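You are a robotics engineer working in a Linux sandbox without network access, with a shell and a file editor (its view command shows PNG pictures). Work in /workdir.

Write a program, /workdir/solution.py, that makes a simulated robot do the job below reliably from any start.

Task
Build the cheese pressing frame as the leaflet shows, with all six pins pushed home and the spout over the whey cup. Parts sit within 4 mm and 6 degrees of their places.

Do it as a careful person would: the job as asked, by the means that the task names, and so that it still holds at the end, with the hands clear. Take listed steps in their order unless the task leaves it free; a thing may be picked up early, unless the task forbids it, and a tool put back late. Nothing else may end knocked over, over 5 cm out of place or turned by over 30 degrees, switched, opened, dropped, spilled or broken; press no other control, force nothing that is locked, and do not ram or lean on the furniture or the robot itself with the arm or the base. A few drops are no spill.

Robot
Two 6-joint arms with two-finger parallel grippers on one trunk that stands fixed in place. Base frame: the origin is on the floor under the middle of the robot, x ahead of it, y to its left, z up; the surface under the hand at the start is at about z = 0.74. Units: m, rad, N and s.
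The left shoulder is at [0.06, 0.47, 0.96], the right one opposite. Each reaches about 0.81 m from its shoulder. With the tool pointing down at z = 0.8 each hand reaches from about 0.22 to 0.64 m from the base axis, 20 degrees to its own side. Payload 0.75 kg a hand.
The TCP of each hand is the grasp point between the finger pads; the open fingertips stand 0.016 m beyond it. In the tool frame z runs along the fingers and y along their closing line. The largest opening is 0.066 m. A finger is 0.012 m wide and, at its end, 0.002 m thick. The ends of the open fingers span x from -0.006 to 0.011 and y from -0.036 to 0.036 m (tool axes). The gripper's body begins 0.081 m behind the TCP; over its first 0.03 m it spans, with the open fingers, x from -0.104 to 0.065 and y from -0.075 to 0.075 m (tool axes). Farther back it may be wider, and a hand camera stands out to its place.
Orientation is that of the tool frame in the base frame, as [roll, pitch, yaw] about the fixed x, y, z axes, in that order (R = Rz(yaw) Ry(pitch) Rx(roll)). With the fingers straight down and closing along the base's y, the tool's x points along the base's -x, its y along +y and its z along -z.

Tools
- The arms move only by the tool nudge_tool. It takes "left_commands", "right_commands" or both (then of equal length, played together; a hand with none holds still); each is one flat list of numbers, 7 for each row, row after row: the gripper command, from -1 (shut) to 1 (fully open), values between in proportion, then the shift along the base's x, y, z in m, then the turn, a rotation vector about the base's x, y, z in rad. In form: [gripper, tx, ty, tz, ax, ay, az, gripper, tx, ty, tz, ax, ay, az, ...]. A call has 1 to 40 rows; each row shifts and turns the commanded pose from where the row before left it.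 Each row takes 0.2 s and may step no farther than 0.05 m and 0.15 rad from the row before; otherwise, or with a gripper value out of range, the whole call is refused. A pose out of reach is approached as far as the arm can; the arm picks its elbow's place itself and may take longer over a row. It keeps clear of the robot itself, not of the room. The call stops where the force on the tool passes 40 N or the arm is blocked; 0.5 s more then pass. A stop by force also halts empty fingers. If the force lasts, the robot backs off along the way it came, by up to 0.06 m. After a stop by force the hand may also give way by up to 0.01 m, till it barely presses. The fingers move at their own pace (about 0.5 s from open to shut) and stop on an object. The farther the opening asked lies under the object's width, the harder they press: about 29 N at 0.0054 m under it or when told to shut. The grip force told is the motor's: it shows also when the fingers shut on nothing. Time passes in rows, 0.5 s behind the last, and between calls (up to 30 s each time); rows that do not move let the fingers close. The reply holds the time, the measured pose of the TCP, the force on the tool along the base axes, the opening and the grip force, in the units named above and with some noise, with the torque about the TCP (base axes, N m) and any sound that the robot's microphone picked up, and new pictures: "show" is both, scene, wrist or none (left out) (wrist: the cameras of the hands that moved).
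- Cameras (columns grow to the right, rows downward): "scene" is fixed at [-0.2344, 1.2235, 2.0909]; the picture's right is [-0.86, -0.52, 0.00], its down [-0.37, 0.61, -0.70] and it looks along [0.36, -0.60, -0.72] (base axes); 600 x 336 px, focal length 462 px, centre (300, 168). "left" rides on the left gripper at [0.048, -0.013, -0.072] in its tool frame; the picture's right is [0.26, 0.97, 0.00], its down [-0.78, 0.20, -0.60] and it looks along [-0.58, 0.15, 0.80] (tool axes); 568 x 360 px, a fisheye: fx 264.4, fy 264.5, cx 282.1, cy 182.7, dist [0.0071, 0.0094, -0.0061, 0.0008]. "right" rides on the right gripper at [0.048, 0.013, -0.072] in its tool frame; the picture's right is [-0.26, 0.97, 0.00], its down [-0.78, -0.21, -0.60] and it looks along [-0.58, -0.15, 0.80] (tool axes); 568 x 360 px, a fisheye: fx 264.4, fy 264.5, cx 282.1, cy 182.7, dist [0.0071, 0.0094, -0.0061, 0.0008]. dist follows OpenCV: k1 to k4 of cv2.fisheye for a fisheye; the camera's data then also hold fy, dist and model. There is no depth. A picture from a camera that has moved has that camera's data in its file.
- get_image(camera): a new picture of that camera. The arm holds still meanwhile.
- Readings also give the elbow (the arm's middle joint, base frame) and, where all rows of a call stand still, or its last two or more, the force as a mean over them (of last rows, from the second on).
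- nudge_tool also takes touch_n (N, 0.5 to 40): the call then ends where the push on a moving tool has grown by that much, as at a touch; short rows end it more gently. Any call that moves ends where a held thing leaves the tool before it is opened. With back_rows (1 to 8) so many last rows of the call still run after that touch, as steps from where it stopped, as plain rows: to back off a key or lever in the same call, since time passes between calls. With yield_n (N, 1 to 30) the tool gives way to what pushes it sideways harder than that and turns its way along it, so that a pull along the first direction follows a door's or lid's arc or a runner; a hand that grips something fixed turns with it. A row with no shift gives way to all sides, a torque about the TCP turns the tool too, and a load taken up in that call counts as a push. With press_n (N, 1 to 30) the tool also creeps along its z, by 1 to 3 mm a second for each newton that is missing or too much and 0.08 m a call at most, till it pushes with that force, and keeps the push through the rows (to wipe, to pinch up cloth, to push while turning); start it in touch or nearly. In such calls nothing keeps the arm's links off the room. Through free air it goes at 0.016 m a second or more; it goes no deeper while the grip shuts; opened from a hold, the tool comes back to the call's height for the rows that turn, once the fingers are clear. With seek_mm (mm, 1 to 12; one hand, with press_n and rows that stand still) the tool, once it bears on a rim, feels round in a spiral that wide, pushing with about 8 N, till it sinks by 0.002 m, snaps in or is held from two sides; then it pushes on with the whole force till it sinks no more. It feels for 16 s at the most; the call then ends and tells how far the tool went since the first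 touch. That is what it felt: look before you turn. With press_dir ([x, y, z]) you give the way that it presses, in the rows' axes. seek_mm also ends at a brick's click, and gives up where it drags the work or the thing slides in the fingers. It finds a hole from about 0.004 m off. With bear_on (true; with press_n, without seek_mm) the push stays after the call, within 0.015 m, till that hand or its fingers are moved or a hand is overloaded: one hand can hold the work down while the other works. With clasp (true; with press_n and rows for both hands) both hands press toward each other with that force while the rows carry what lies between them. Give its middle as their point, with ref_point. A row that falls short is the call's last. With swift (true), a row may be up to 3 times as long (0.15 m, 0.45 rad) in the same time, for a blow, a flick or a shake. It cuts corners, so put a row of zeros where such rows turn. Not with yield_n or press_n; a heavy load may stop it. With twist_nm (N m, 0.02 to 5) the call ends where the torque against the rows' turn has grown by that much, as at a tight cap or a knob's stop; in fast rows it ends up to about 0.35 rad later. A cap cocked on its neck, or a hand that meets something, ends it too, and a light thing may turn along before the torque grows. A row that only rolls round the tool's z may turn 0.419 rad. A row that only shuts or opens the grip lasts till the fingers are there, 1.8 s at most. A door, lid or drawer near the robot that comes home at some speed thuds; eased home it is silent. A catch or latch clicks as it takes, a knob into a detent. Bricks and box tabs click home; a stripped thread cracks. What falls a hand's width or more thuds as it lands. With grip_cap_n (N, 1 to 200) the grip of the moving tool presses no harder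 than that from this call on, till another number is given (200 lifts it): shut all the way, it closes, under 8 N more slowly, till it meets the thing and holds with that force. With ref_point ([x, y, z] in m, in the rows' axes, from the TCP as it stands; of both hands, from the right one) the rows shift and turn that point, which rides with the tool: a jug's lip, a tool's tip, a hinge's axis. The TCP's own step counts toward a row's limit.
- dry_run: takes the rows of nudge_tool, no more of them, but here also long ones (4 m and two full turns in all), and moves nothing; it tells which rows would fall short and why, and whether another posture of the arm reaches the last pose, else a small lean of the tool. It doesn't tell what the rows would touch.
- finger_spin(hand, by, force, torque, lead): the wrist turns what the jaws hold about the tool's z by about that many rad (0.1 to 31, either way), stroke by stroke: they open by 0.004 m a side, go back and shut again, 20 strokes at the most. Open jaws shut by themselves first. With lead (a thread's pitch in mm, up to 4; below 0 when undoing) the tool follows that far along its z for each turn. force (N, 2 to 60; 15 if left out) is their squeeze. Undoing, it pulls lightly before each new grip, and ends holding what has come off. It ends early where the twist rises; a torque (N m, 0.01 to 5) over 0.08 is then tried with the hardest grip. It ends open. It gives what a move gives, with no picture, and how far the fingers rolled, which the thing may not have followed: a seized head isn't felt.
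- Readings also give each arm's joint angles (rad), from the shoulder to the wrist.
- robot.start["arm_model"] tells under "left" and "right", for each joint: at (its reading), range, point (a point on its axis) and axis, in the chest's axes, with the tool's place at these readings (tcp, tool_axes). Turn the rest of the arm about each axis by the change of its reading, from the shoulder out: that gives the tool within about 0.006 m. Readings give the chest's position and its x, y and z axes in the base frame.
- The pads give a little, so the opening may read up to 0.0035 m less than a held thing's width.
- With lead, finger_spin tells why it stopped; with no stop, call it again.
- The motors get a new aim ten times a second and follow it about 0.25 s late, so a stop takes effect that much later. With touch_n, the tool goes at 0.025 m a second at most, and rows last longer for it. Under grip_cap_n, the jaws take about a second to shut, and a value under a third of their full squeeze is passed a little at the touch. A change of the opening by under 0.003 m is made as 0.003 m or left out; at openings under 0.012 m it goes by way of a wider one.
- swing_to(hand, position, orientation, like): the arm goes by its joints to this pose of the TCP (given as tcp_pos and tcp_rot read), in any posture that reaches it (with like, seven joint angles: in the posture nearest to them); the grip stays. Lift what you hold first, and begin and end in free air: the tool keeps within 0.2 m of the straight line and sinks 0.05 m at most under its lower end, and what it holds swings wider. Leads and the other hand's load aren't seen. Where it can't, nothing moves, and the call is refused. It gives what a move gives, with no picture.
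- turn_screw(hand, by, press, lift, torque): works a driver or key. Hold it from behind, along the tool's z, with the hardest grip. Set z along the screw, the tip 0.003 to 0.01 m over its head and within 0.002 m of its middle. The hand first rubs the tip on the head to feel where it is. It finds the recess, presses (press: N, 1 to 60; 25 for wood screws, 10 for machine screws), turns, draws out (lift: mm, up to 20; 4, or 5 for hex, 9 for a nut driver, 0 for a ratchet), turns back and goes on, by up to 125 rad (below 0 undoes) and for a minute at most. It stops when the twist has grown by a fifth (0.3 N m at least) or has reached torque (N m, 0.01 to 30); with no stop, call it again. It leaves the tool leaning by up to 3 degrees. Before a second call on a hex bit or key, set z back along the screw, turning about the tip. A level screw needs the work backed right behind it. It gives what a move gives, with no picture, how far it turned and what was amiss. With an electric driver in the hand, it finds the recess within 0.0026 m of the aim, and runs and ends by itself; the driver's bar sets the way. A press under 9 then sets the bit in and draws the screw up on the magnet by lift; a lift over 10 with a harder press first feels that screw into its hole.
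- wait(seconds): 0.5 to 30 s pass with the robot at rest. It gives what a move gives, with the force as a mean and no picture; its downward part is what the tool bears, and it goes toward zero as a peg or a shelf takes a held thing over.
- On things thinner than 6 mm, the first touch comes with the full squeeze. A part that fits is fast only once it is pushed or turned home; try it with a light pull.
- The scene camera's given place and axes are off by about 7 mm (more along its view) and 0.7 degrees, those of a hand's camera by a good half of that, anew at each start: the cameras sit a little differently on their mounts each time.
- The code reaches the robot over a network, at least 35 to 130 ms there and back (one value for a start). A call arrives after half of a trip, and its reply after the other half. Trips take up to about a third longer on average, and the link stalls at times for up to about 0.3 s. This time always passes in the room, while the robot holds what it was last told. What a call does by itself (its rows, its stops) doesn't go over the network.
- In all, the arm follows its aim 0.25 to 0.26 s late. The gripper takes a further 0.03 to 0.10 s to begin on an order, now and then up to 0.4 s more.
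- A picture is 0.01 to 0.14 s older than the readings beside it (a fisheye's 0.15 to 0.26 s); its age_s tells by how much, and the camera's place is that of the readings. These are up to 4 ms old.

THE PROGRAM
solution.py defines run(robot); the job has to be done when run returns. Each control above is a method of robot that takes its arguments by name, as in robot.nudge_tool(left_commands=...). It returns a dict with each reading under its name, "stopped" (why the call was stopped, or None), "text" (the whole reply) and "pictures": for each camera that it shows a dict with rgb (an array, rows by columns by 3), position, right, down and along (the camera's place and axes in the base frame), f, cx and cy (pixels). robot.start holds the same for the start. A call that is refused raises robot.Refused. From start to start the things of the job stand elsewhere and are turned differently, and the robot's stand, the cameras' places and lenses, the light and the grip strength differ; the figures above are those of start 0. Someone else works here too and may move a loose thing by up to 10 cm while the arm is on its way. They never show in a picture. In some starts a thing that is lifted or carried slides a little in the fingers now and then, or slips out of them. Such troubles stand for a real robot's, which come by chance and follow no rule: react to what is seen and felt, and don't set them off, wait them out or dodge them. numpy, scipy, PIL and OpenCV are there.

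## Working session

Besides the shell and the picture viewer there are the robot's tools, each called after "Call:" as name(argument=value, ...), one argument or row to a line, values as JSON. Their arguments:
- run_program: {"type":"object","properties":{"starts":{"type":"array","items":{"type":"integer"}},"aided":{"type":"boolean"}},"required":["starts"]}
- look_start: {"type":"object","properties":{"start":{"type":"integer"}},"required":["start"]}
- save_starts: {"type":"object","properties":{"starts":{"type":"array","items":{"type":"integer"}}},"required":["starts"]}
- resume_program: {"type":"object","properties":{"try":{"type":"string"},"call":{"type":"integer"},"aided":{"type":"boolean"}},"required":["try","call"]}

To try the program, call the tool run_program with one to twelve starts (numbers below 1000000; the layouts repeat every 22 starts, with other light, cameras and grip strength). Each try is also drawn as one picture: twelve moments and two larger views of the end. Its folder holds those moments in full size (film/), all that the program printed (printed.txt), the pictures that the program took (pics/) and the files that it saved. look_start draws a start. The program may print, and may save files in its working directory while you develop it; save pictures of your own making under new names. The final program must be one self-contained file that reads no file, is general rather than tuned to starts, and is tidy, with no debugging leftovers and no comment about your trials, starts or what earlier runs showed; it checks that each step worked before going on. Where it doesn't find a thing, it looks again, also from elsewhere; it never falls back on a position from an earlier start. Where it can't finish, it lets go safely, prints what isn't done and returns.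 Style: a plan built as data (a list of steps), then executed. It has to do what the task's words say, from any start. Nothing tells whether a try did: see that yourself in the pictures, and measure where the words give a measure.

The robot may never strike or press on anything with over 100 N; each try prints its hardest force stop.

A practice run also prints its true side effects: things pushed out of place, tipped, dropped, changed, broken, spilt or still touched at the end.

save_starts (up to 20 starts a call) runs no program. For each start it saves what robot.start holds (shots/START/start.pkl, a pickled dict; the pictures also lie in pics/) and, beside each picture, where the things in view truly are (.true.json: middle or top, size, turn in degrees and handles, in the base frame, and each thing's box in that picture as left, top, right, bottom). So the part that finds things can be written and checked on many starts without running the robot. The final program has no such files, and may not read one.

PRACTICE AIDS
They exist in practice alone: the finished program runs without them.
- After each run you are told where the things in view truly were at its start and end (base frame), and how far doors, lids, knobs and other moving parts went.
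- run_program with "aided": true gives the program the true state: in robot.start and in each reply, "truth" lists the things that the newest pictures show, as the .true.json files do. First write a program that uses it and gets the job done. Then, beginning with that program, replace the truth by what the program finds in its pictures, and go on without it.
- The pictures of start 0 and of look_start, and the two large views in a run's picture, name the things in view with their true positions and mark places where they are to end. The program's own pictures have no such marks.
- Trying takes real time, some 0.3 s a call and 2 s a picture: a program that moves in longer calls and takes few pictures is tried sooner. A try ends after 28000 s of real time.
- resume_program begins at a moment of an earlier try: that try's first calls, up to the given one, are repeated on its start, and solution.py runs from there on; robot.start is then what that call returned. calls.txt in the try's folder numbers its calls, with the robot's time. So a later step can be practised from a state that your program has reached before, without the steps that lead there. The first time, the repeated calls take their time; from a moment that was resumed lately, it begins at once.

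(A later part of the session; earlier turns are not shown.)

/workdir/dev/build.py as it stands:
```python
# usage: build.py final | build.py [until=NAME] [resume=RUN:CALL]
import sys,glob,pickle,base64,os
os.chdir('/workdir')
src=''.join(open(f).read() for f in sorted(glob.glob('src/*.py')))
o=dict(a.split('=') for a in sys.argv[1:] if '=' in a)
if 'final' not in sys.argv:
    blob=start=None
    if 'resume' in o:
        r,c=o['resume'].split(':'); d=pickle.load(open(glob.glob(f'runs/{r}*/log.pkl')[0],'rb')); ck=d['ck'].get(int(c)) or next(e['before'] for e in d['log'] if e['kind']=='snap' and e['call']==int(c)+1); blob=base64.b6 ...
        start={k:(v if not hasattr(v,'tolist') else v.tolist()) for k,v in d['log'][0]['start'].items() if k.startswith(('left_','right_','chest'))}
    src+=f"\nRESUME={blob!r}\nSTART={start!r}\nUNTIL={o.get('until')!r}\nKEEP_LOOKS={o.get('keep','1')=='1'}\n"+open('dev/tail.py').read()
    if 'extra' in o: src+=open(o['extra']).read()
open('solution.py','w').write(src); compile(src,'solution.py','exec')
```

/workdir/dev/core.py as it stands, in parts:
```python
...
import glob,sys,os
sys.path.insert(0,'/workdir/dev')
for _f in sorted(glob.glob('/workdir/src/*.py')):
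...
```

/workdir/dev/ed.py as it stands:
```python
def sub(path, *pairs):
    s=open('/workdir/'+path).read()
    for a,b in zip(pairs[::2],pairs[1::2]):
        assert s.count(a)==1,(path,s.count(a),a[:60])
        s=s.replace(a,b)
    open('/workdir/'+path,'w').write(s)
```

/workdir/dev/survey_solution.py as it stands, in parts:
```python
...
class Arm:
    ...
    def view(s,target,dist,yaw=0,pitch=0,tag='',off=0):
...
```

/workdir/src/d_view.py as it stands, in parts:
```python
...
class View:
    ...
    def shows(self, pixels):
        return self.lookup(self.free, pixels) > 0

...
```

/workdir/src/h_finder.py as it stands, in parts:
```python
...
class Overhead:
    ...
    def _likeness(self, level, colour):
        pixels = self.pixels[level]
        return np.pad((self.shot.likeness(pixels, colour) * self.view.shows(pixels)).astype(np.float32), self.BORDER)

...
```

```bash
cd /workdir; cat src/h_finder.py
```

```text
# ---------------------------------------------------------------- finding things

# Colours as warmth, greenness and lightness (logarithms; the table sets the white balance): means and spreads.
COLOURS = {
    "white": ((0.0, 0.01, 0.3), (0.14, 0.07, 0.45)), "brown": ((0.53, 0.025, -0.3), (0.24, 0.06, 0.55)),
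    "pale": ((0.5, 0.1, 0.05), (0.24, 0.07, 0.3)), "cheese": ((0.4, 0.14, 0.15), (0.25, 0.1, 0.4)),
    "blue": ((-0.8, 0.0, -0.2), (0.24, 0.08, 0.42)), "yellow": ((0.88, 0.3, -0.4), (0.35, 0.14, 0.5)),
    "dark": ((-0.02, 0.01, -0.7), (0.14, 0.06, 0.35)), "red": ((0.87, -0.32, -0.25), (0.3, 0.14, 0.45)),
}
LYING = np.array([[0, 0, 1.0], [1, 0, 0], [0, 1, 0]])


def scattered(features, count):
    """Indices of rows that lie far apart."""
    chosen, apart = [], np.full(len(features), np.inf)
    for _ in range(min(count, len(features))):
        chosen.append(int(np.argmax(apart)))
        apart = np.minimum(apart, np.linalg.norm(features - features[chosen[-1]], axis=1))
    return chosen


class Kind:
    """How a kind of thing looks, and how it lies on the table."""

    def __init__(self, name, colour, sweep, rotation=np.eye(3), count=1, coloured=lambda x, y, z: True):
        """The sweep is the range of turns on the table, in degrees, that a search has to try."""
        self.name, self.shape, self.colour, self.sweep, self.count = name, SHAPES[name], colour, sweep * DEG, count
        low, high = self.shape.bounds
        points = np.random.default_rng(0).uniform(low - 9 * MM, high + 9 * MM, (12000, 3))
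        depth, painted = self.shape.distance(points), coloured(*points.T / MM)
        core, halo = points[painted & (depth < -1.2 * MM)], points[painted & (depth > 5 * MM) & (depth < 9 * MM)]
        self.core, self.halo = core[:40], halo[scattered(halo, 80)]
        turned = self.shape.skeleton @ rotation.T
        middle = (turned.min(0) + turned.max(0)) / 2
        self.resting = frame([-middle[0], -middle[1], -turned[:, 2].min()], rotation)

    def at(self, x, y, yaw):
        return frame([x, y, TABLE], rz(yaw)) @ self.resting

    def stencil(self):
        """Some of the level edges that show from above when it lies: their points and headings."""
        eye = carry(inverse(self.resting), [0.01, 0.02, 3.0])
        points, tangents = self.shape.edges(eye)
        keep = ~self.shape.hides(eye, points + self.resting[2, :3] * 0.6 * MM)
        points, tangents = carry(self.resting, points), tangents @ self.resting[:3, :3].T
        keep &= (np.abs(tangents[:, 2]) < 0.4) & (points[:, 2] > 0.5 * MM) & (points[:, 2] < 0.07)
        points, headings = points[keep], np.arctan2(tangents[keep, 1], tangents[keep, 0])
        chosen = scattered(np.column_stack([points, 0.01 * np.cos(2 * headings), 0.01 * np.sin(2 * headings)]), 48)
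        return points[chosen], headings[chosen]

    def yaws(self):
        reach = np.linalg.norm(self.stencil[0][:, :2], axis=1).max()
        count = max(1, int(self.sweep / min(0.006 / reach, 12 * DEG)))
        return (np.arange(count) / count - 0.5) * self.sweep

    def doubt(self, wide, fallen=False):
        """How far its pose may differ from a supposed one on the table. Pins, the peg and what has fallen may lie on other things."""
        height, tilt = (6, 10) if fallen or self.name == "pin" else (3, 0.5) if self.name == "peg" else (0.3, 0.3)
        return spread([wide, wide, height * MM], np.array([tilt, tilt, wide / MM]) * DEG)


KINDS = {kind.name: kind for kind in (
    Kind("base", "brown", 120, coloured=lambda x, y, z: (z < 18) & (x > -64)),
    Kind("pin rest", "white", 180), Kind("guide bar", "brown", 180), Kind("lever", "brown", 360),
    Kind("tall post", "pale", 360, LYING), Kind("short post", "pale", 360, LYING), Kind("plunger", "white", 360, LYING),
    Kind("dish", "white", 360), Kind("mould", "cheese", 0, coloured=lambda x, y, z: (z > 34) & (np.hypot(x, y) < 18)),
    Kind("follower", "blue", 0), Kind("cup", "yellow", 0), Kind("peg", "yellow", 0), Kind("large weight", "dark", 0),
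    Kind("middling weight", "dark", 0), Kind("small weight", "dark", 0),
    Kind("pin", "red", 360, count=6, coloured=lambda x, y, z: x < -2),
)}
TOPPLED = Kind("peg", "yellow", 360, ry(8.9 * DEG) @ LYING)
ROLLED = {name: Kind(name, KINDS[name].colour, 360, rx(90 * DEG) @ LYING) for name in ("tall post", "short post", "plunger")}


class Overhead:
    """A view laid flat at a few levels, telling how near each cell is to an edge of each heading."""

    CELL, HEADINGS, BORDER = 3 * MM, 12, 56
    LEVELS = np.array([5, 11, 18, 27, 40, 58]) * MM

    def __init__(self, shot):
        self.shot, self.view = shot, shot.view
        centre = self.view.pose[:2, 3] + 0.3 * self.view.pose[:2, 2]
        self.xs, self.ys = (np.arange(max(c - 0.38, low), min(c + 0.38, high), self.CELL)
                            for c, low, high in zip(centre, (0.1, -0.75), (0.95, 0.8)))
        self.grid = np.stack(np.meshgrid(self.xs, self.ys, [TABLE], indexing="ij"), -1)[:, :, 0]
        self.pixels = [self.view.project(self.grid + EZ * level) for level in self.LEVELS]
        self.nearness, self.likeness = functools.cache(self._nearness), functools.cache(self._likeness)

    def _nearness(self, level):
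        view, pixels = self.view, self.pixels[level]
        along_x, along_y = np.gradient(pixels, axis=(0, 1))
        area = np.abs(along_x[..., 0] * along_y[..., 1] - along_x[..., 1] * along_y[..., 0])
        distances = view.lookup(view.chamfer().transpose(1, 2, 0), pixels)
        maps = []
        for angle in np.arange(self.HEADINGS) * np.pi / self.HEADINGS:
            tangent = np.cos(angle) * along_x + np.sin(angle) * along_y
            bins = np.rint(np.arctan2(tangent[..., :1], -tangent[..., 1:]) / np.pi * View.BINS).astype(int) % View.BINS
            width = np.maximum(0.8 * area / (np.linalg.norm(tangent, axis=-1) + 1e-9), 1.1)
            maps.append(np.exp(-0.5 * (np.take_along_axis(distances, bins, 2)[..., 0] / width) ** 2))
        maps = np.array(maps, np.float32)
        return np.pad((maps - 0.5 * maps.mean(0)) * view.shows(pixels), ((0, 0), (self.BORDER,) * 2, (self.BORDER,) * 2))

    def _likeness(self, level, colour):
        pixels = self.pixels[level]
        return np.pad((self.shot.likeness(pixels, colour) * self.view.shows(pixels)).astype(np.float32), self.BORDER)

    def propose(self, kind, count):
        """The best few poses for a kind of thing lying on the table."""
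        (points, headings), core = kind.stencil, carry(kind.resting, kind.core[:16])
        levels, core_levels = (np.abs(p[:, 2:] - self.LEVELS).argmin(1) for p in (points, core))
        rows, columns = self.grid.shape[:2]
        best, best_yaw = np.zeros((rows, columns), np.float32), np.zeros((rows, columns))
        for yaw in kind.yaws():
            cells, core_cells = (np.rint(p @ rz(yaw)[:2].T / self.CELL).astype(int) + self.BORDER for p in (points, core))
            bins = np.rint((headings + yaw) / np.pi * self.HEADINGS).astype(int) % self.HEADINGS
            edge = sum(self.nearness(level)[k, i:i + rows, j:j + columns] for level, k, (i, j) in zip(levels, bins, cells))
            fill = sum(self.likeness(level, kind.colour)[i:i + rows, j:j + columns] for level, (i, j) in zip(core_levels, core_cells))
            score = edge / len(points) * np.minimum(fill / len(core) / 0.4, 1)
            best_yaw[score > best] = yaw
            np.maximum(best, score, out=best)
        for _ in range(count):
            i, j = np.unravel_index(np.argmax(best), best.shape)
            if best[i, j] < 0.18:
                return
            best[max(i - 3, 0):i + 4, max(j - 3, 0):j + 4] = 0
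            yield kind.at(self.xs[i], self.ys[j], best_yaw[i, j])


@dataclass(eq=False)
class Candidate:
    """A thing that a picture seems to show."""
    kind: Kind
    start: np.ndarray
    found: Fit
    whole: float
    merit: float

    @property
    def pose(self):
        return nudged(self.start, self.found.step)


class Shot:
    """A picture of a hand's camera, taken at the pose that the belief holds, and what can be learned from it."""

    def __init__(self, belief, side, picture):
        self.belief, self.side, self.view = belief, side, View(picture)
        limb = belief.limbs[side]
        self.open = self.view.free.copy()
        self._mask_fingers()
        red, green, blue = np.log(self.view.smooth + 10).transpose(2, 0, 1)
        self.tones = np.dstack([red - blue, green - (red + blue) / 2, (red + green + blue) / 3])
        table = (self.beyond > 0) & (red - blue < -0.12) & (np.abs(self.tones[..., 1]) < 0.12) & (blue > 4.5)
        self.clipped = self.view.smooth.max(2) > 247
        if table.sum() > 6000:
            limb.table_tone[2] = np.median(self.tones[table, 2])
        if (table & ~self.clipped).sum() > 6000:
            limb.table_tone[:2] = np.median(self.tones[table & ~self.clipped, :2], axis=0)
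        self.tones -= (limb.table_tone - (-0.31, 0.03, 0)) * (0.6, 0.6, 1)

    def _mask_fingers(self):
        limb, view = self.belief.limbs[self.side], self.view
        view.pose = limb.mount
        grid = np.stack(np.meshgrid(np.arange(0.5, view.width, 2), np.arange(0.5, view.height, 2)), -1)
        eye = limb.mount[:3, 3]
        hidden = finger_shape(limb.gap).hides(eye, eye + 0.2 * view.rays(grid.reshape(-1, 2)), 0.6 * MM)
        hidden = cv2.resize(hidden.reshape(grid.shape[:2]).astype(np.uint8), (view.width, view.height))
        self.beyond = self.open & (1 - hidden)
        self.refresh()

    def refresh(self, thing=None):
        """Brings the view up to the belief. Only a thing in this hand can lie in front of the fingers."""
        self.view.pose = self.belief.camera(self.side)
        self.view.free = self.open if thing is not None and thing.holder == self.side else self.beyond

    def screens(self, but=None):
        belief = self.belief
        bodies = [Body(thing.shape, belief.pose(thing)) for thing in belief.things if thing is not but and not thing.lost]
        if but is not None and but.holder == self.side:
            bodies.append(belief.hand_bodies(self.side)[0])
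        return bodies + belief.hand_bodies(other_side(self.side)) + belief.table.fixtures

    def likeness(self, pixels, colour):
        """How well pixels match a colour. Overexposed ones may be paler."""
        (mean, wide), tones = np.array(COLOURS[colour]), self.view.lookup(self.tones, pixels)
        plain, pale = ((((tones - mean * fade) / wide) ** 2).sum(-1) for fade in (1, np.array([0.5, 0.7, 1])))
        return np.exp(-0.5 * np.where(self.view.lookup(self.clipped, pixels), np.minimum(plain, pale), plain))

    def well_placed(self, thing_pose, shape):
        """Whether the camera is near enough to a thing, and high enough over it, to judge what it is."""
        ray = self.view.pose[:3, 3] - carry(thing_pose, shape.ball[0])
        return np.linalg.norm(ray) < 0.46 and unit(ray)[2] > 0.72

    def _in_sight(self, points, screens, margin=0.0):
        seen, eye = self.view.shows(self.view.project(points)), self.view.pose[:3, 3]
        for screen in screens:
            into = inverse(screen.pose)
            seen &= ~screen.shape.hides(carry(into, eye), carry(into, points), margin)
        return seen

    def colouring(self, kind, pose, screens):
        """How much of the thing is in sight, how well that has its colour, and how much the colour spills over."""
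        body = Body(kind.shape, pose)
        screens = in_the_way(self.view, body, screens)
        core, halo = carry(pose, kind.core), carry(pose, kind.halo)
        seen = self._in_sight(core, screens)
        fill = self.likeness(self.view.project(core[seen]), kind.colour).mean() if seen.any() else 0.0
        whole = min(seen.mean(), self.view.shows(self.view.project(carry(pose, kind.shape.skeleton))).mean())
        beside = self._in_sight(2 * halo - self.view.pose[:3, 3], screens + [body], 3 * MM)
        spill = np.sort(self.likeness(self.view.project(halo[beside]), kind.colour))[-3:].mean() if beside.any() else 0.0
        return whole, fill, spill

    def map_table(self):
        """Notes where the picture shows the bare table."""
        table = self.belief.table
        self.refresh()
        pixels = self.view.project(table.grid)
        warmth, greenness, lightness = self.view.lookup(self.tones, pixels).transpose(2, 0, 1)
        near = self.view.shows(pixels) & (np.linalg.norm(table.grid - self.view.pose[:3, 3], axis=2) < 0.6)
        table.seen |= near
        table.bare |= near & (warmth < -0.13) & (np.abs(greenness - 0.02) < 0.08) & (lightness > -0.4)
        for base in self.belief.of_kind("base"):
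            table.place_fixtures(base.pose[:3, 3])

    def calibrate(self):
        """Finds the camera's place on the hand from the edges of the fingers."""
        belief, limb = self.belief, self.belief.limbs[self.side]
        self.view.free = self.open
        slopes = belief.tool_slopes(self.side) - belief.camera_slopes(self.side, limb.tool()[:3, 3])
        found = fit(self.view, belief.hand_bodies(self.side)[0], belief.doubt(slopes), [], belief.rng)
        if found and found.agreement > 0.6:
            belief.absorb(slopes, found.information, found.pull, spread(0.3 * MM, 0.4 * DEG))
        self._mask_fingers()

    def learn(self, thing, found):
        belief, pose = self.belief, self.belief.pose(thing)
        origin, middle = pose[:3, 3], carry(pose, found.middle)
        floor = (1.5 if thing.kind == "pin rest" else 0.05) * MM + 0.0012 * np.linalg.norm(middle - self.view.pose[:3, 3])
        back = leverage(middle, origin)
        belief.absorb(belief.slopes(thing) - belief.camera_slopes(self.side, origin), found.information, found.pull,
                      back @ spread(floor, floor / thing.shape.ball[1]) @ back.T)
        thing.sightings += 1

    def track(self, thing, slack=None, burnt=0):
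        """Fits a known thing, if need be with some slack, and learns from it. True if it shows, False if it should but does not."""
        belief, pose, kind = self.belief, self.belief.pose(thing), KINDS[thing.kind]
        self.refresh(thing)
        self.view.free = self.view.free & (1 - burnt)
        prior = belief.doubt(belief.slopes(thing) - belief.camera_slopes(self.side, pose[:3, 3]))
        loose = not (thing.holder or thing.fitted or thing.kind == "base")
        slacks = [np.zeros((6, 6))] + ([slack] * 2 if slack is not None else [kind.doubt(4 * MM)] * loose)
        screens, fits, verdict = self.screens(thing), [], None
        for slack in slacks:
            found = fit(self.view, Body(thing.shape, pose), prior + slack, screens, belief.rng)
            if found is None or found.extent < 12:
                break
            whole, fill, _ = self.colouring(kind, nudged(pose, found.step), screens)
            surprise = found.step @ np.linalg.solve(prior + slack, found.step)
            grace = 0.1 * (loose and thing.kind == "pin" and fill > 0.6)    # in a shadow, little shows of it but the red knob
            if found.weakest + grace > 0.3 and surprise < 40 and (fill > 0.08 or whole < 0.3 or found.agreement > 0.78 or not loose):
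                fits.append((found.agreement + grace - 0.06 * slack.any(), found, slack))
            verdict = False if whole >= 0.8 or loose and found.extent > 60 and found.agreement < 0.22 else None
            if fits and fits[-1][0] > 0.62 or loose and verdict is None:
                break
        merit, found, slack = max(fits, key=lambda one: one[0], default=(0, None, None))
        if merit < (0.46 if len(slacks) > 2 and thing.kind not in ROLLED else 0.54):
            return verdict
        belief.loosen(thing, slack)
        self.learn(thing, found)
        if loose and thing.fallen and thing.kind in ROLLED:
            self.check_roll(thing)
        return True

    def check_roll(self, stick):
        """A square stick that has fallen may lie on another side, which only its holes and its fork tell."""
        def shown(pose):
            edges = trace(self.view, Body(stick.shape, pose), self.screens(stick))
            return (agreement(self.view, edges, stick.shape.sections)[0] - 0.4) * edges.weights.sum()

        self.refresh()
        rolled = stick.pose @ frame(rotation=rz(90 * DEG))
        if shown(rolled) > shown(stick.pose) + 4:
            stick.pose = rolled

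    def track_all(self, slacks):
        """Fits all things, the large and sure ones first, and returns what track() says of each. Glare excuses missing edges."""
        things = [thing for thing in self.belief.things if not thing.lost]
        things.sort(key=lambda thing: (thing.kind != "base", thing in slacks, -thing.shape.ball[1]))
        seen = {thing: self.track(thing, slacks.get(thing)) for thing in things}
        burnt = cv2.erode((self.view.smooth.min(2) > 243).astype(np.uint8), np.ones((5, 5)))
        if burnt.sum() > 3000:
            seen.update({thing: self.track(thing, slacks.get(thing), burnt) for thing in things if seen[thing] is False})
        return seen

    def candidates(self, overhead, kind):
        belief, screens, fallen = self.belief, self.screens(), self.belief.dropped(kind.name)
        for flat in overhead.propose(kind, 2 * kind.count + 1):
            ray = self.view.pose[:3, 3] - flat[:3, 3]
            raised = (shifted(flat, height * ray / ray[2]) for height in np.arange(4 if fallen else 1) * 7 * MM)
            pose = next((pose for pose in raised if not belief.occupied(kind.name, pose)), None)
            if pose is None:
                continue
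            camera = belief.doubt(belief.camera_slopes(self.side, pose[:3, 3]))
            found = fit(self.view, Body(kind.shape, pose), camera + kind.doubt(30 * MM, fallen), screens, belief.rng,
                        camera + kind.doubt(2.5 * MM, fallen))
            if found and found.extent > 14:
                whole, fill, spill = self.colouring(kind, nudged(pose, found.step), screens)
                merit = (found.agreement - 1.5 * max(0.62 - found.weakest, 0) - max(0.45 - fill, 0)
                         - 0.25 * max(spill - 0.4, 0) * (kind.name not in FIXED))
                yield Candidate(kind, pose, found, whole, merit)

    def discover(self, names, merit=0.66, whole=0.96):
        """Looks for missing things of these kinds and adds those that show clearly."""
        belief = self.belief
        self.refresh()
        kinds = [kind for kind in (*KINDS.values(), TOPPLED) if kind.name in names and belief.missing(kind.name)]
        overhead = Overhead(self) if kinds else None
        found = [one for kind in kinds for one in self.candidates(overhead, kind)]
        claimed = []
        for one in sorted(found, key=lambda one: -(one.merit - 0.5) * one.found.extent):
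            name = one.kind.name
            if one.merit < merit - 0.08 or not belief.missing(name) or belief.occupied(name, one.pose, claimed):
                continue
            plain = one.whole >= whole and self.well_placed(one.pose, one.kind.shape)
            if one.merit > merit and (one.whole > 0.6 if name in FIXED else plain):
                thing = belief.add(name, one.start, one.kind.doubt(30 * MM, belief.dropped(name)))
                self.learn(thing, one.found)
            else:
                claimed.append(Body(one.kind.shape, one.pose))
                belief.hints.append(one)
        self.refresh()
```

```bash
cd /workdir; cat > /tmp/e.py <<'E'
import sys; sys.path.insert(0,'/workdir/dev')
from ed import sub
sub('src/h_finder.py',
'''        self.nearness, self.likeness = functools.cache(self._nearness), functools.cache(self._likeness)

    def _nearness(self, level):''','''        self.maps = {}

    def nearness(self, level):
        if level not in self.maps:
            self.maps[level] = self._nearness(level)
        return self.maps[level]

    def _nearness(self, level):''',
'''    def _likeness(self, level, colour):
        pixels = self.pixels[level]
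        return np.pad((self.shot.likeness(pixels, colour) * self.view.shows(pixels)).astype(np.float32), self.BORDER)
''','''    def likeness(self, level, colour):
        if (level, colour) not in self.maps:
            pixels = self.pixels[level]
            likeness = self.shot.likeness(pixels, colour) * self.view.shows(pixels)
            self.maps[level, colour] = np.pad(likeness.astype(np.float32), self.BORDER)
        return self.maps[level, colour]
''')
E
python /tmp/e.py; grep -n "functools\.\(cache\|lru\)" src/*.py; cd dev; python /tmp/mem.py
```

```text
src/b_shape.py:87:    @functools.cached_property
src/b_shape.py:93:    @functools.cached_property
src/b_shape.py:97:    @functools.cached_property
src/b_shape.py:103:    @functools.cached_property
src/c_hand.py:5:@functools.lru_cache(maxsize=64)
src/h_finder.py:42:    @functools.cached_property
src/j_scene.py:21:@functools.cache
src/j_scene.py:26:@functools.cache
src/k_planner.py:45:@functools.cache
src/k_planner.py:186:    @functools.cached_property
libs [90, 90]
src [100, 100]
log [233, 239]
3 [253, 334] 0 85 1.4
5 [308, 334] 0 78 5.3
7 [308, 334] 0 81 4.1
9 [308, 336] 0 81 4.5
11 [320, 336] 0 71 3.8
13 [320, 336] 0 60 2.5
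15 [308, 336] 0 78 4.5
17 [321, 336] 0 69 2.9
20 [321, 336] 0 50 0.5
22 [308, 336] 0 75 3.7
24 [308, 336] 0 84 4.2
26 [315, 336] 0 62 3.3
28 [315, 336] 0 57 2.7
30 [315, 336] 0 47 0.9
32 [315, 336] 0 59 2.5
34 [315, 336] 0 53 1.9
37 [319, 336] 0 60 1.5
40 [319, 336] 0 40 1.3
42 [319, 336] 0 31 1.5
45 [319, 336] 0 31 0.7
47 [319, 336] 0 31 0.6
50 [319, 336] 0 31 2.0
```

```bash
cd /workdir; cat src/o_fitter.py
```

```text
# ---------------------------------------------------------------- handling parts

class Fitter(Lookout):
    """The skills that take a part, set it down and fit it."""

    SQUEEZE = {"cup": 14}
    LIFTING_REACH = {"large weight": 0.63, "middling weight": 0.68}
    HOLE_SEARCH = [(0, 0), (1, 0), (0, 1), (0, -1), (-1, 0), (0, 0)]
    SLOT_SEARCH = [(back, 0) for back in (0, 1, 0, 1, -1, 2, 0, 1, -2, 3, 0, -1)]

    def __init__(self, robot):
        super().__init__(robot)
        self.parts = {}     # what is in its place, by name

    def poses(self):
        """Where each part is, or will be once it is fitted."""
        poses = {name: self.belief.pose(thing) for name, thing in self.parts.items()}
        for step in PLAN:
            if step.name not in poses:
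                poses[step.name] = seat_of(step, poses).pose
        return poses

    def seat(self, step, height=0.0, anchor=None):
        return seat_of(step, self.poses(), tuple(self.parts.values()), height, anchor)

    def sight(self, side, thing):
        """Looks at a loose thing, which has to be about where it was thought to be."""
        before = thing.pose
        self.belief.loosen(thing, spread([0.7 * MM, 0.7 * MM, 0.2 * MM], [0.2 * DEG, 0.2 * DEG, 1 * DEG]))
        shown = self.look(side).get(thing)
        moved = farthest(thing.shape, before, thing.pose)
        if shown is False and not thing.fitted or moved > 8 * MM:
            thing.lost = shown is False and (thing.lost or moved < 2 * MM)
            raise Setback(f"the {thing.kind} is not where it was")
        return shown

    def holding(self, thing):
        gap = self.belief.limbs[thing.holder].gap
        return max(thing.grip.width - 4.5 * MM, 1 * MM) < gap < thing.grip.width + (7 if thing.grip.makeshift else 3) * MM

    def check_grip(self, thing):
        if not self.holding(thing):
            raise Setback(f"the jaws stand at {self.belief.limbs[thing.holder].gap / MM:.1f} mm on the {thing.kind}")

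    def take(self, thing, pick):
        """Grips a part."""
        belief, hand, grip = self.belief, self.use(pick.side), pick.grip

        def grasp():
            return thing.pose @ pick.symmetry @ grip.tool

        thing.misses += (pick,)
        hand.travel_to(backed(grasp(), BACK_OFF))
        roomy = Scene(belief, hand.side).room(hand.limb.joints + hand.limb.offsets, MAX_GAP)[1] > 3 * MM
        if roomy and hand.opening < MAX_GAP:
            hand.jaws(MAX_GAP)
        shown = self.sight(hand.side, thing)
        hand.jaws(pick.gap)
        hand.glide(backed(grasp(), 22 * MM))
        if not (self.sight(hand.side, thing) or shown or thing.fitted):
            thing.lost = True
            raise Setback(f"the {thing.kind} does not show")
        hand.glide(backed(grasp(), 12 * MM))
        for goal in backed(grasp(), 5 * MM), grasp(), grasp():
            if np.linalg.norm(hand.miss(goal, carry(goal, grip.pad))) > (1.2 if grip.makeshift else 1.8) * MM:
                hand.steer(goal, carry(goal, grip.pad), goal[:3, 2])
        hand.jaws(0.0, grip_cap_n=self.SQUEEZE.get(thing.kind, 200))
        thing.pose, fitted = thing.pose @ pick.symmetry, thing.fitted
        belief.attach(thing, hand.side, grip)
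        if not self.holding(thing):
            thing.fitted = fitted
            self.let_go(thing, KINDS[thing.kind].doubt(4 * MM), pick.gap)
            if len(thing.misses) > 1:
                self.find_anew(thing)
            raise Setback(f"the jaws have not caught the {thing.kind}")
        thing.misses = ()

    def drag(self, thing):
        """Slides a heavy part nearer and lets go of it, if the arm is stretched out too far to lift it. Returns whether it has."""
        hand, place = self.hands[thing.holder], self.belief.pose(thing)[:3, 3]
        far = np.linalg.norm((place - hand.limb.chain.shoulder)[:2]) > self.LIFTING_REACH.get(thing.kind, np.inf)
        dragged = far and place[2] < TABLE + 0.05 and hand.pull_in()
        if dragged:
            self.leave(thing)
        return dragged

    def draw(self, thing, berth):
        """Draws a held part out of its berth."""
        hand = self.hands[thing.holder]
        hand.glide(shifted(hand.limb.tool(), (berth.depth + STAND_OFF) * berth.way))
        self.check_grip(thing)

    def watch(self, thing, slip=1.0, side=None):
        """Looks how a part sits in the fingers now, with the same hand unless a side is given."""
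        tool = self.belief.limbs[thing.holder].tool()
        back = leverage(carry(tool, thing.grip.pad), self.belief.pose(thing)[:3, 3])
        swinging = spread(0, (0, 0, 2.5 * DEG * (thing.kind == "dish")), self.belief.pose(thing)[:3, :3])
        sliding = back @ (spread(np.array([1, 0.15, 1]) * MM, np.array([0.3, 2, 0.3]) * DEG, tool[:3, :3]) + swinging) @ back.T
        self.belief.loosen(thing, slip ** 2 * sliding)
        return self.look(side or thing.holder, slacks={thing: 36 * sliding}).get(thing)

    def tool_for(self, thing, pose):
        return pose @ inverse(thing.pose)

    def hold_for(self, thing, berth):
        """How the arm can serve a berth with a part as it sits in the jaws, if it can."""
        grip = replace(thing.grip, tool=inverse(thing.pose))
        return holds(Scene(self.belief, thing.holder, alone=True), thing.kind, berth, [grip], False).get(grip)

    def bring(self, thing, berth):
        """Carries a held part to where it stands off from a berth."""
        hand = self.use(thing.holder)
        for _ in range(3):
            hold = self.hold_for(thing, berth)
            if hold is None:
                raise Setback(f"the {thing.kind} cannot be placed as it is held")
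            before = thing.pose = thing.pose @ inverse(hold.symmetry)
            hand.travel_to(self.tool_for(thing, shifted(berth.pose, (berth.depth + STAND_OFF) * berth.way)))
            self.check_grip(thing)
            if not self.watch(thing, 2.0):
                self.flatten(thing)
                raise Setback(f"the {thing.kind} does not sit in the jaws as it should")
            if farthest(thing.shape, before, thing.pose) < 6 * MM:
                return

    def let_go(self, thing, cov, opening=None):
        hand = self.hands[thing.holder]
        self.belief.detach(thing, cov)
        hand.jaws(opening or opening_for(thing.grip.width))
        hand.back_off(BACK_OFF)
        return hand

    def put(self, thing, spot):
        """Sets a held part down on the table."""
        hand = self.hands[thing.holder]
        self.bring(thing, spot)
        hand.glide(self.tool_for(thing, shifted(spot.pose, 8 * MM * EZ)))
        bodies = Body(thing.shape, self.belief.pose(thing)), self.belief.hand_bodies(hand.side)[0]
        lowest = min(carry(body.pose, body.shape.skeleton)[:, 2].min() for body in bodies)
        hand.push(shifted(hand.limb.tool(), (TABLE - lowest) * EZ), -0.7 * EZ)
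        self.leave(thing)

    def flatten(self, thing):
        """Sets down a part that has swung far in the jaws. The hand comes down in an arc round its heavy end, which the table holds."""
        hand, thing.pose, thing.grip = self.use(thing.holder), inverse(thing.grip.tool), replace(thing.grip, makeshift=True)
        spot = Planner(self.belief, thing).relay().spot
        hold = spot and self.hold_for(thing, spot)
        if not hold:
            return
        pose = spot.pose @ hold.symmetry
        tool = self.tool_for(thing, pose)
        pad = carry(tool, thing.grip.pad)
        way = unit((carry(pose, thing.shape.ball[0]) - pad) * (1, 1, 0))
        length = ((carry(pose, thing.shape.skeleton) - pad) @ way).max()
        arc = [shifted(tool, length * (1 - np.cos(angle)) * way + max(TABLE + length * np.sin(angle) - pad[2], 2 * MM) * EZ)
               for angle in np.linspace(90, 0, 16) * DEG]
        hand.travel_to(shifted(arc[0], STAND_OFF * EZ))
        with contextlib.suppress(Setback):
            for goal in arc:
                hand.glide(goal, 3 * MM)
                if hand.miss(goal, carry(goal, thing.grip.pad))[2] < -9 * MM:
                    break
        thing.lost = thing.fallen = True
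        self.leave(thing)

    def leave(self, thing):
        """Lets go of a part that stands on the table."""
        hand = self.hands[thing.holder]
        hand.relax()
        self.let_go(thing, KINDS[thing.kind].doubt(2 * MM) + spread(1 * MM, 1 * DEG))
        self.look(hand.side)

    def height(self, thing, step, mouth=None):
        """How far a part stands out from its seat: on the whole, or at one mouth."""
        seat, tips = self.seat(step), np.array([one.tip for one in step.mouths if mouth in (None, one)]) * MM
        return ((carry(self.belief.pose(thing), tips) - carry(seat.pose, tips)) @ seat.way).mean()

    def line(self, thing, step, mouth, aside=np.zeros(3)):
        """For any height, the tool's pose that holds a part in line with a mouth, and where the part's tip is then."""
        def at(height):
            pose = shifted(self.seat(step, height, mouth).pose, aside)
            return self.tool_for(thing, pose), carry(pose, np.array(mouth.tip) * MM)

        return at

    def peek(self, thing, mate, above, top):
        """Holds a part to one side and to the other, to let the camera look down on the top of the mate that it hides."""
        hand = self.hands[thing.holder]
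        hand.glide(above)
        along = (top - self.belief.camera(hand.side)[:3, 3])[1]
        self.unsettle()
        self.belief.loosen(mate, spread(np.array([0.4, 0.4, 1]) * MM, 0.5 * DEG))
        for aside in (52 * MM, -52 * MM):
            with contextlib.suppress(Setback):
                hand.glide(shifted(above, np.array([aside, along, 0])), 10 * MM)
                self.watch(thing, 0.5)

    def enter(self, thing, step, mouth):
        """Lines a part up with a mouth and starts it in. Where it meets the rim, it tries a little to each side, against its slip first."""
        hand, depth, way, gripped = self.hands[thing.holder], mouth.depth * MM, self.seat(step).way, thing.pose
        pin, lever, bar, weight = (kind in thing.kind for kind in ("pin", "lever", "guide bar", "weight"))
        over, inside = depth + (4 if pin else 3) * MM, max(depth - (15 if pin else 13 if weight else 8) * MM, -1 * MM)
        enough, outer, slip = min(inside + 4 * MM, (depth + inside) / 2), step.mouths[0].depth * MM, np.zeros(3)
        for attempt, (back, aside) in enumerate(self.SLOT_SEARCH if lever else self.HOLE_SEARCH):
            line = self.line(thing, step, mouth, (aside * np.cross(way, slip) - back * slip) * (2 if pin else 0.5 if lever else 0.9) * MM)
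            if (bar or weight) and mouth is step.mouths[0]:
                self.peek(thing, self.parts[mouth.mate], *line(over + 14 * MM))
            ready = line(over)[0]
            run_up = hand.run_up(ready, 12 * MM * way) if mouth is step.mouths[0] else min(10 * MM, (outer - over) / 4) * way
            hand.glide(shifted(ready, run_up), 4 * MM)
            self.watch(thing, 1.0 if attempt else 0.5)
            if step.helped:
                self.steady(self.parts["lever"])
            hand.close_in(*line(over), way, (0.45, 0.55, 1), (0.9 if pin else 0.65) * MM)
            if bar:                 # from so near, the post shows through the hole
                self.watch(thing, 0.1)
                hand.close_in(*line(over), way, (), 0.65 * MM)
            if lever or bar or weight:      # they would turn in the jaws at a firm push
                hand.dip(line, way, enough - 1.5 * MM)
            elif hand.slide(line, way, inside, 4 if pin else 2.5, pin) > enough and attempt and depth > 10 * MM and not pin:
                hand.relax()
                hand.seek(-way, 8)
            if not pin:
                self.watch(thing)
            height = self.height(thing, step, mouth)
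            if height < enough:
                return
            if not attempt:
                slip = unit(-hand.miss(*line(height)) * (EX if lever else 1))
            hand.relax()
            self.unsettle()
            if abs(step_to(gripped, thing.pose)[4]) > 12 * DEG:
                break
        self.back_out(thing, step, height)

    def back_out(self, thing, step, height):
        """Draws out a part that sticks at a height. It may have shifted in the jaws, so it will be taken anew."""
        hand, seat = self.hands[thing.holder], self.seat(step)
        hand.glide(shifted(hand.limb.tool(), (seat.depth + STAND_OFF - height) * seat.way))
        thing.grip = replace(thing.grip, makeshift=True)
        raise Setback(f"the {thing.kind} does not go in")

    def hold_up(self, lever):
        """Takes the tipped lever in the right hand and raises it, while the left hand's camera looks on."""
        planner, grips, raised = Planner(self.belief, lever), {"right": steadying_grips()}, replace(self.seat(RAISED), depth=-20 * MM)
        pick = cheapest(planner.serve(replace(raised, pose=lever.pose), True, grips), planner.serve(raised, False, grips))[1]
        if pick is None:
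            raise Setback("the right hand cannot get at the lever")
        self.take(lever, pick)
        self.watch(lever)
        self.inspect("left", carry(raised.pose, [0, 0.05, 0.01]), 0.2, 20, axis=FRONT)
        self.steady(lever)

    def steady(self, lever):
        """Brings the hole of the lever that is held up in line with the post's, as the left hand's camera sees it."""
        hand, line = self.hands["right"], self.line(lever, RAISED, RAISED.mouths[-1])
        with contextlib.suppress(Setback):
            for slack in (1, 1, 1.2, 1.4, 1.7, 2.2):
                miss, droop = hand.miss(*line(0)), step_to(hand.limb.tool(), line(0)[0])[3]
                if abs(miss[1]) < slack * MM and -1.3 * slack * MM < miss[2] < 3 * MM and droop > -2 * DEG:
                    return
                if abs(droop) > 1 * DEG:
                    hand.push(line(2 * MM)[0], -0.1 * EZ)
                hand.close_in(*line(-1 * MM), EX, (), 0.7 * MM)
                self.watch(lever, 1.0, "left")
        self.lower(lever, TIPPED)
        raise Setback("the lever does not line up with the post")

    def lower(self, lever, step):
        """Lets the lever down, and lets go of it. The step tells how it should lie then."""
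        with contextlib.suppress(Setback):
            self.hands["right"].push(self.tool_for(lever, self.seat(step, 2 * MM).pose), -0.1 * EZ)
        self.release(lever, step)

    def unsettle(self, loaded=False):
        """The parts have some play in their seats, and may have shifted at a touch. Under a new load the frame leans, too."""
        for part in self.parts.values():
            if part.kind != "base":
                sinking = 1.5 * MM if part.kind == "peg" or "weight" in part.kind else 0.1 * MM
                self.belief.loosen(part, spread([0.3 * MM, (1.2 if loaded else 0.3) * MM, sinking], 0.5 * DEG))

    def engaged(self, thing, step):
        """Whether a part is well inside its outer mouth."""
        height, mouth = self.height(thing, step), step.mouths[0]
        tip, seat = np.mean([one.tip for one in step.mouths], 0) * MM, self.seat(step, height)
        aside = np.cross(carry(self.belief.pose(thing), tip) - carry(seat.pose, tip), seat.way)
        return -8 * MM < height < (mouth.depth - 6) * MM and mouth.depth > 10 and np.linalg.norm(aside) < 5 * MM

    def fit(self, thing, step):
        """Brings a held part into its seat, mouth by mouth."""
        hand, seat = self.hands[thing.holder], self.seat(step)
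        if self.engaged(thing, step):
            pose = self.belief.pose(thing)
            thing.pose = thing.pose @ max(GRIPS[thing.kind][1], key=lambda turned: np.sum((pose @ turned * seat.pose)[:3, :3]))
        else:
            self.bring(thing, seat)
        pin = thing.kind == "pin"
        for mouth, following in zip(step.mouths, step.mouths[1:] + (None,)):
            if self.height(thing, step, mouth) > mouth.depth * MM - 3 * MM:
                self.enter(thing, step, mouth)
            goal = (following.depth + 20 if following else 0.5 if pin else -1) * MM
            if self.height(thing, step) > goal + 2.5 * MM:
                hand.slide(self.line(thing, step, mouth), seat.way, goal, 7, pin, 1.2 * MM)
        if self.height(thing, step) > max(seat.depth - 18 * MM, 8 * MM):        # it might drop out if it were let go
            hand.relax()
            self.unsettle()
            self.back_out(thing, step, self.height(thing, step))

    def release(self, thing, step):
        """Lets go of a part in its seat."""
        self.parts.pop(step.name, None)
        self.hands[thing.holder].relax()
        if thing.kind != "pin":
            self.watch(thing)
        height = max(self.height(thing, step), 0) * (thing.kind == "pin")
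        hand = self.let_go(thing, np.zeros((6, 6)))
        self.unsettle("weight" in thing.kind)
        thing.fitted = True
        self.finish(hand, thing, step, height)

    def finish(self, hand, thing, step, height, pokes=((1.2, 3), (2.2, 5), (3, 8))):
        """Makes sure that a part is in its seat. A pin that stands out by more than a limit (mm) is poked with the force beside it."""
        sure = self.review(hand, thing, step, height)
        for limit, force in pokes:
            if thing.kind == "pin" and self.engaged(thing, step) and (not sure or self.height(thing, step) > limit * MM):
                self.review(self.poke(thing, step, force), thing, step, 1 * MM)
                sure = True
        if self.flaw(thing, step) > 1:
            raise Setback(f"the {thing.kind} is not in its place")
        self.parts[step.name] = thing

    def poke(self, thing, step, force):
        """Pushes a pin home by its knob, with the fingers shut."""
        seat, out = self.seat(step), max(self.height(thing, step), 0)
        end = carry(seat.pose, KNOB_END)
        side, home = prod(self.belief, thing, end, seat, out + 14 * MM)
        if side is None:
            raise Setback("no fingertip can get at the pin")
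        hand = self.use(side)

        def line(height):
            return shifted(home, height * seat.way), end + height * seat.way

        hand.jaws(0.0)
        hand.travel_to(line(out + 14 * MM)[0])
        self.look(side)
        hand.close_in(*line(out + 4 * MM), seat.way, (0.6, 1), 1.5 * MM)
        for push in np.linspace(1, force, 4):
            hand.push(line(out - 1 * MM)[0], -push * seat.way)
            out = max(-hand.miss(*line(0)) @ seat.way, -3 * MM)
        hand.relax()
        hand.steer(*line(10 * MM), seat.way)
        hand.back_off(40 * MM)
        hand.jaws(0.5 * MAX_GAP)
        self.unsettle()
        return hand

    def flaw(self, thing, step):
        """How far a part is from its seat, as a share of what will do. If it seems too deep, its mate lies lower than was thought."""
        deep = np.clip(self.height(thing, step), -5 * MM, 0) * (len(step.mouths) == 1)
        seat, centre = self.seat(step, deep).pose @ (SAG if thing.kind == "pin" else np.eye(4)), thing.shape.ball[0]
        angle = turn_of(thing.pose[:3, :3] @ seat[:3, :3].T)
        if len(GRIPS[thing.kind][1]) > 2:
            angle = np.cross(angle, seat[:3, 0 if thing.kind == "pin" else 2])
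        shift = np.linalg.norm(carry(thing.pose, centre) - carry(seat, centre))
        return max(shift / (3.5 * MM), np.linalg.norm(angle) / ((7 if thing.kind == "pin" else 4) * DEG))

    def outlook(self, hand, thing, count):
        """The side, direction and leeway (degrees) of the view that best shows whether a part is in its seat, after so many others."""
        if thing.kind == "lever":
            return self.nearer(thing.pose[:3, 3] + 0.1 * EY), FRONT, 20
        if thing.kind == "pin":
            return hand.side, unit(EZ - 0.7 * hand.limb.chain.sign * EY - 0.45 * count * EX), 18
        if thing.kind in (*ROLLED, "peg") or "weight" in thing.kind:
            return hand.side, FRONT, 35
        return hand.side, EZ, 25 if thing.kind == "dish" else 55

    def review(self, hand, thing, step, height):
        """Looks at a part that should stand out from its seat by about a height.

        If it is not there, it is looked for where it was let go of, and then on the table.
        """
        seat, tried, (pin, dish, lever) = self.seat(step, height), [], (thing.kind == kind for kind in ("pin", "dish", "lever"))
        pose, left, mate = seat.pose @ (SAG if pin else np.eye(4)), thing.pose, self.parts[step.mouths[0].mate]
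        axes, target = np.column_stack([*across(seat.way), seat.way]), carry(pose, SPOUT if dish else thing.shape.ball[0])
        doubt = spread(np.array([0.6, 0.6, 2]) * MM, np.array([1.5, 1.5, 6 if dish else 1.5]) * DEG, axes)
        self.belief.tie(thing, mate, pose, doubt + lever * spread((0, 2 * MM, 0), (5 * DEG, 0, 0)))
        slack, anew = spread(np.array([2, 2, 8]) * MM, 4 * DEG, axes), pin or dish or lever
        shown = None if anew else self.look(hand.side, slacks={thing: slack}).get(thing)
        for count in range(2 + anew):
            if not shown or not pin and self.flaw(thing, step) > 1:
                side, axis, within = self.outlook(hand, thing, count)
                seen = self.inspect(side, target, 0.15 + thing.shape.ball[1], within, tried, axis, slacks={thing: (1 + count) * slack})
                if not shown and seen.get(thing) is not None:
                    shown = seen[thing]
        gone = shown is False or not (shown or pin)
        if gone and farthest(thing.shape, left, pose) > 4 * MM:
            self.belief.tie(thing, mate, left, doubt)
            if self.study(thing.shape, left, slacks={thing: 2 * slack}).get(thing):
                return True
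            self.belief.tie(thing, mate, pose, doubt)
        if gone:
            if self.find_anew(thing):
                raise Setback(f"the {thing.kind} has dropped out of its place")
            print(f"{step.name}: it does not show clearly in its place, and lies nowhere else")
        return shown
```

```bash
cd /workdir; python dev/build.py final; wc solution.py; awk 'length>140' solution.py | wc -l; head -30 solution.py; grep -n "open(\|pickle\|truth\|DEBUG\|start[0-9]\|run 0\|trial" solution.py; grep -n "#" solution.py | grep -v "# ------" | cut -c1-200; python -m pyflakes solution.py 2>&1 | head
```

```text
  3156  19667 160719 solution.py
0
"""Builds the cheese pressing frame with two arms, guided by the hand cameras.

The parts are known as shapes (edges and solids). Their edges are fitted to the pictures, which tells
where a part lies, where the hand truly is, and how a part sits in the fingers. The job is a list of
steps; for each one a planner picks an arm and a grip, and passes the part over the table to the other
arm where one grip cannot do both the picking and the fitting.
"""
import collections
import contextlib
import functools
import itertools
from dataclasses import dataclass, field, replace

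import cv2
import numpy as np
from scipy.sparse.csgraph import dijkstra
from scipy.spatial import ConvexHull, cKDTree

MM = 1e-3
DEG = np.pi / 180
EX, EY, EZ = np.eye(3)
SIDES = ("left", "right")
TABLE = 0.74


# ---------------------------------------------------------------- frames

def unit(v):
    v = np.asarray(v, float)
    return v / (np.linalg.norm(v, axis=-1, keepdims=True) + 1e-12)
433:    points: np.ndarray      # in the body's frame
436:    slopes: np.ndarray      # pixel motion for a motion of the point in the base frame
524:    middle: np.ndarray      # of the edges in sight, in the body's frame
802:    fallen: bool = False    # once it has, it may lie tilted or on another side
804:    misses: tuple = ()      # the holds that have been tried in vain since it was last picked up
833:        self.anchors = 0        # the pictures that have tied this arm's camera to the base plate
958:    # Slopes tell how a pose (as a step in the base frame) depends on the whole state.
1061:# Colours as warmth, greenness and lightness (logarithms; the table sets the white balance): means and spreads.
1327:            grace = 0.1 * (loose and thing.kind == "pin" and fill > 0.6)    # in a shadow, little shows of it but the red knob
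1407:    tool: np.ndarray        # the tool's pose in the part's frame
1408:    pad: np.ndarray         # where the pads touch, in the tool's frame
1507:# For each part its grips, and the turns that leave it the same.
1735:BACK_OFF = 60 * MM      # the open hand comes and goes this far along its fingers
1736:STAND_OFF = 25 * MM     # a part is brought this near to its mates by a free route
1737:RELAY_COST = 1.6        # of setting a part down and taking it anew; an easy hold costs nothing
1740:EYE = np.array([48, 0, -72]) * MM   # the camera, in the tool's frame
1743:SAG = frame([0, 0, -0.5 * MM], ry(-2.5 * DEG))      # of a pin in its hole, under the weight of its knob
1802:    # A part may be let go just above the table.
2030:        self.wary = False       # after a stop, the next journey is a slow one
2328:# Without a pin the lever lies tipped. It comes in steeper still, one fork after the other, and is pressed down, turning in the jaws.
2329:# For its pin it is raised till it bears on the tall post alone.
2527:        self.parts = {}     # what is in its place, by name
2729:            if bar:                 # from so near, the post shows through the hole
2732:            if lever or bar or weight:      # they would turn in the jaws at a firm push
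2818:        if self.height(thing, step) > max(seat.depth - 18 * MM, 8 * MM):        # it might drop out if it were let go
python3.13: No module named pyflakes
```

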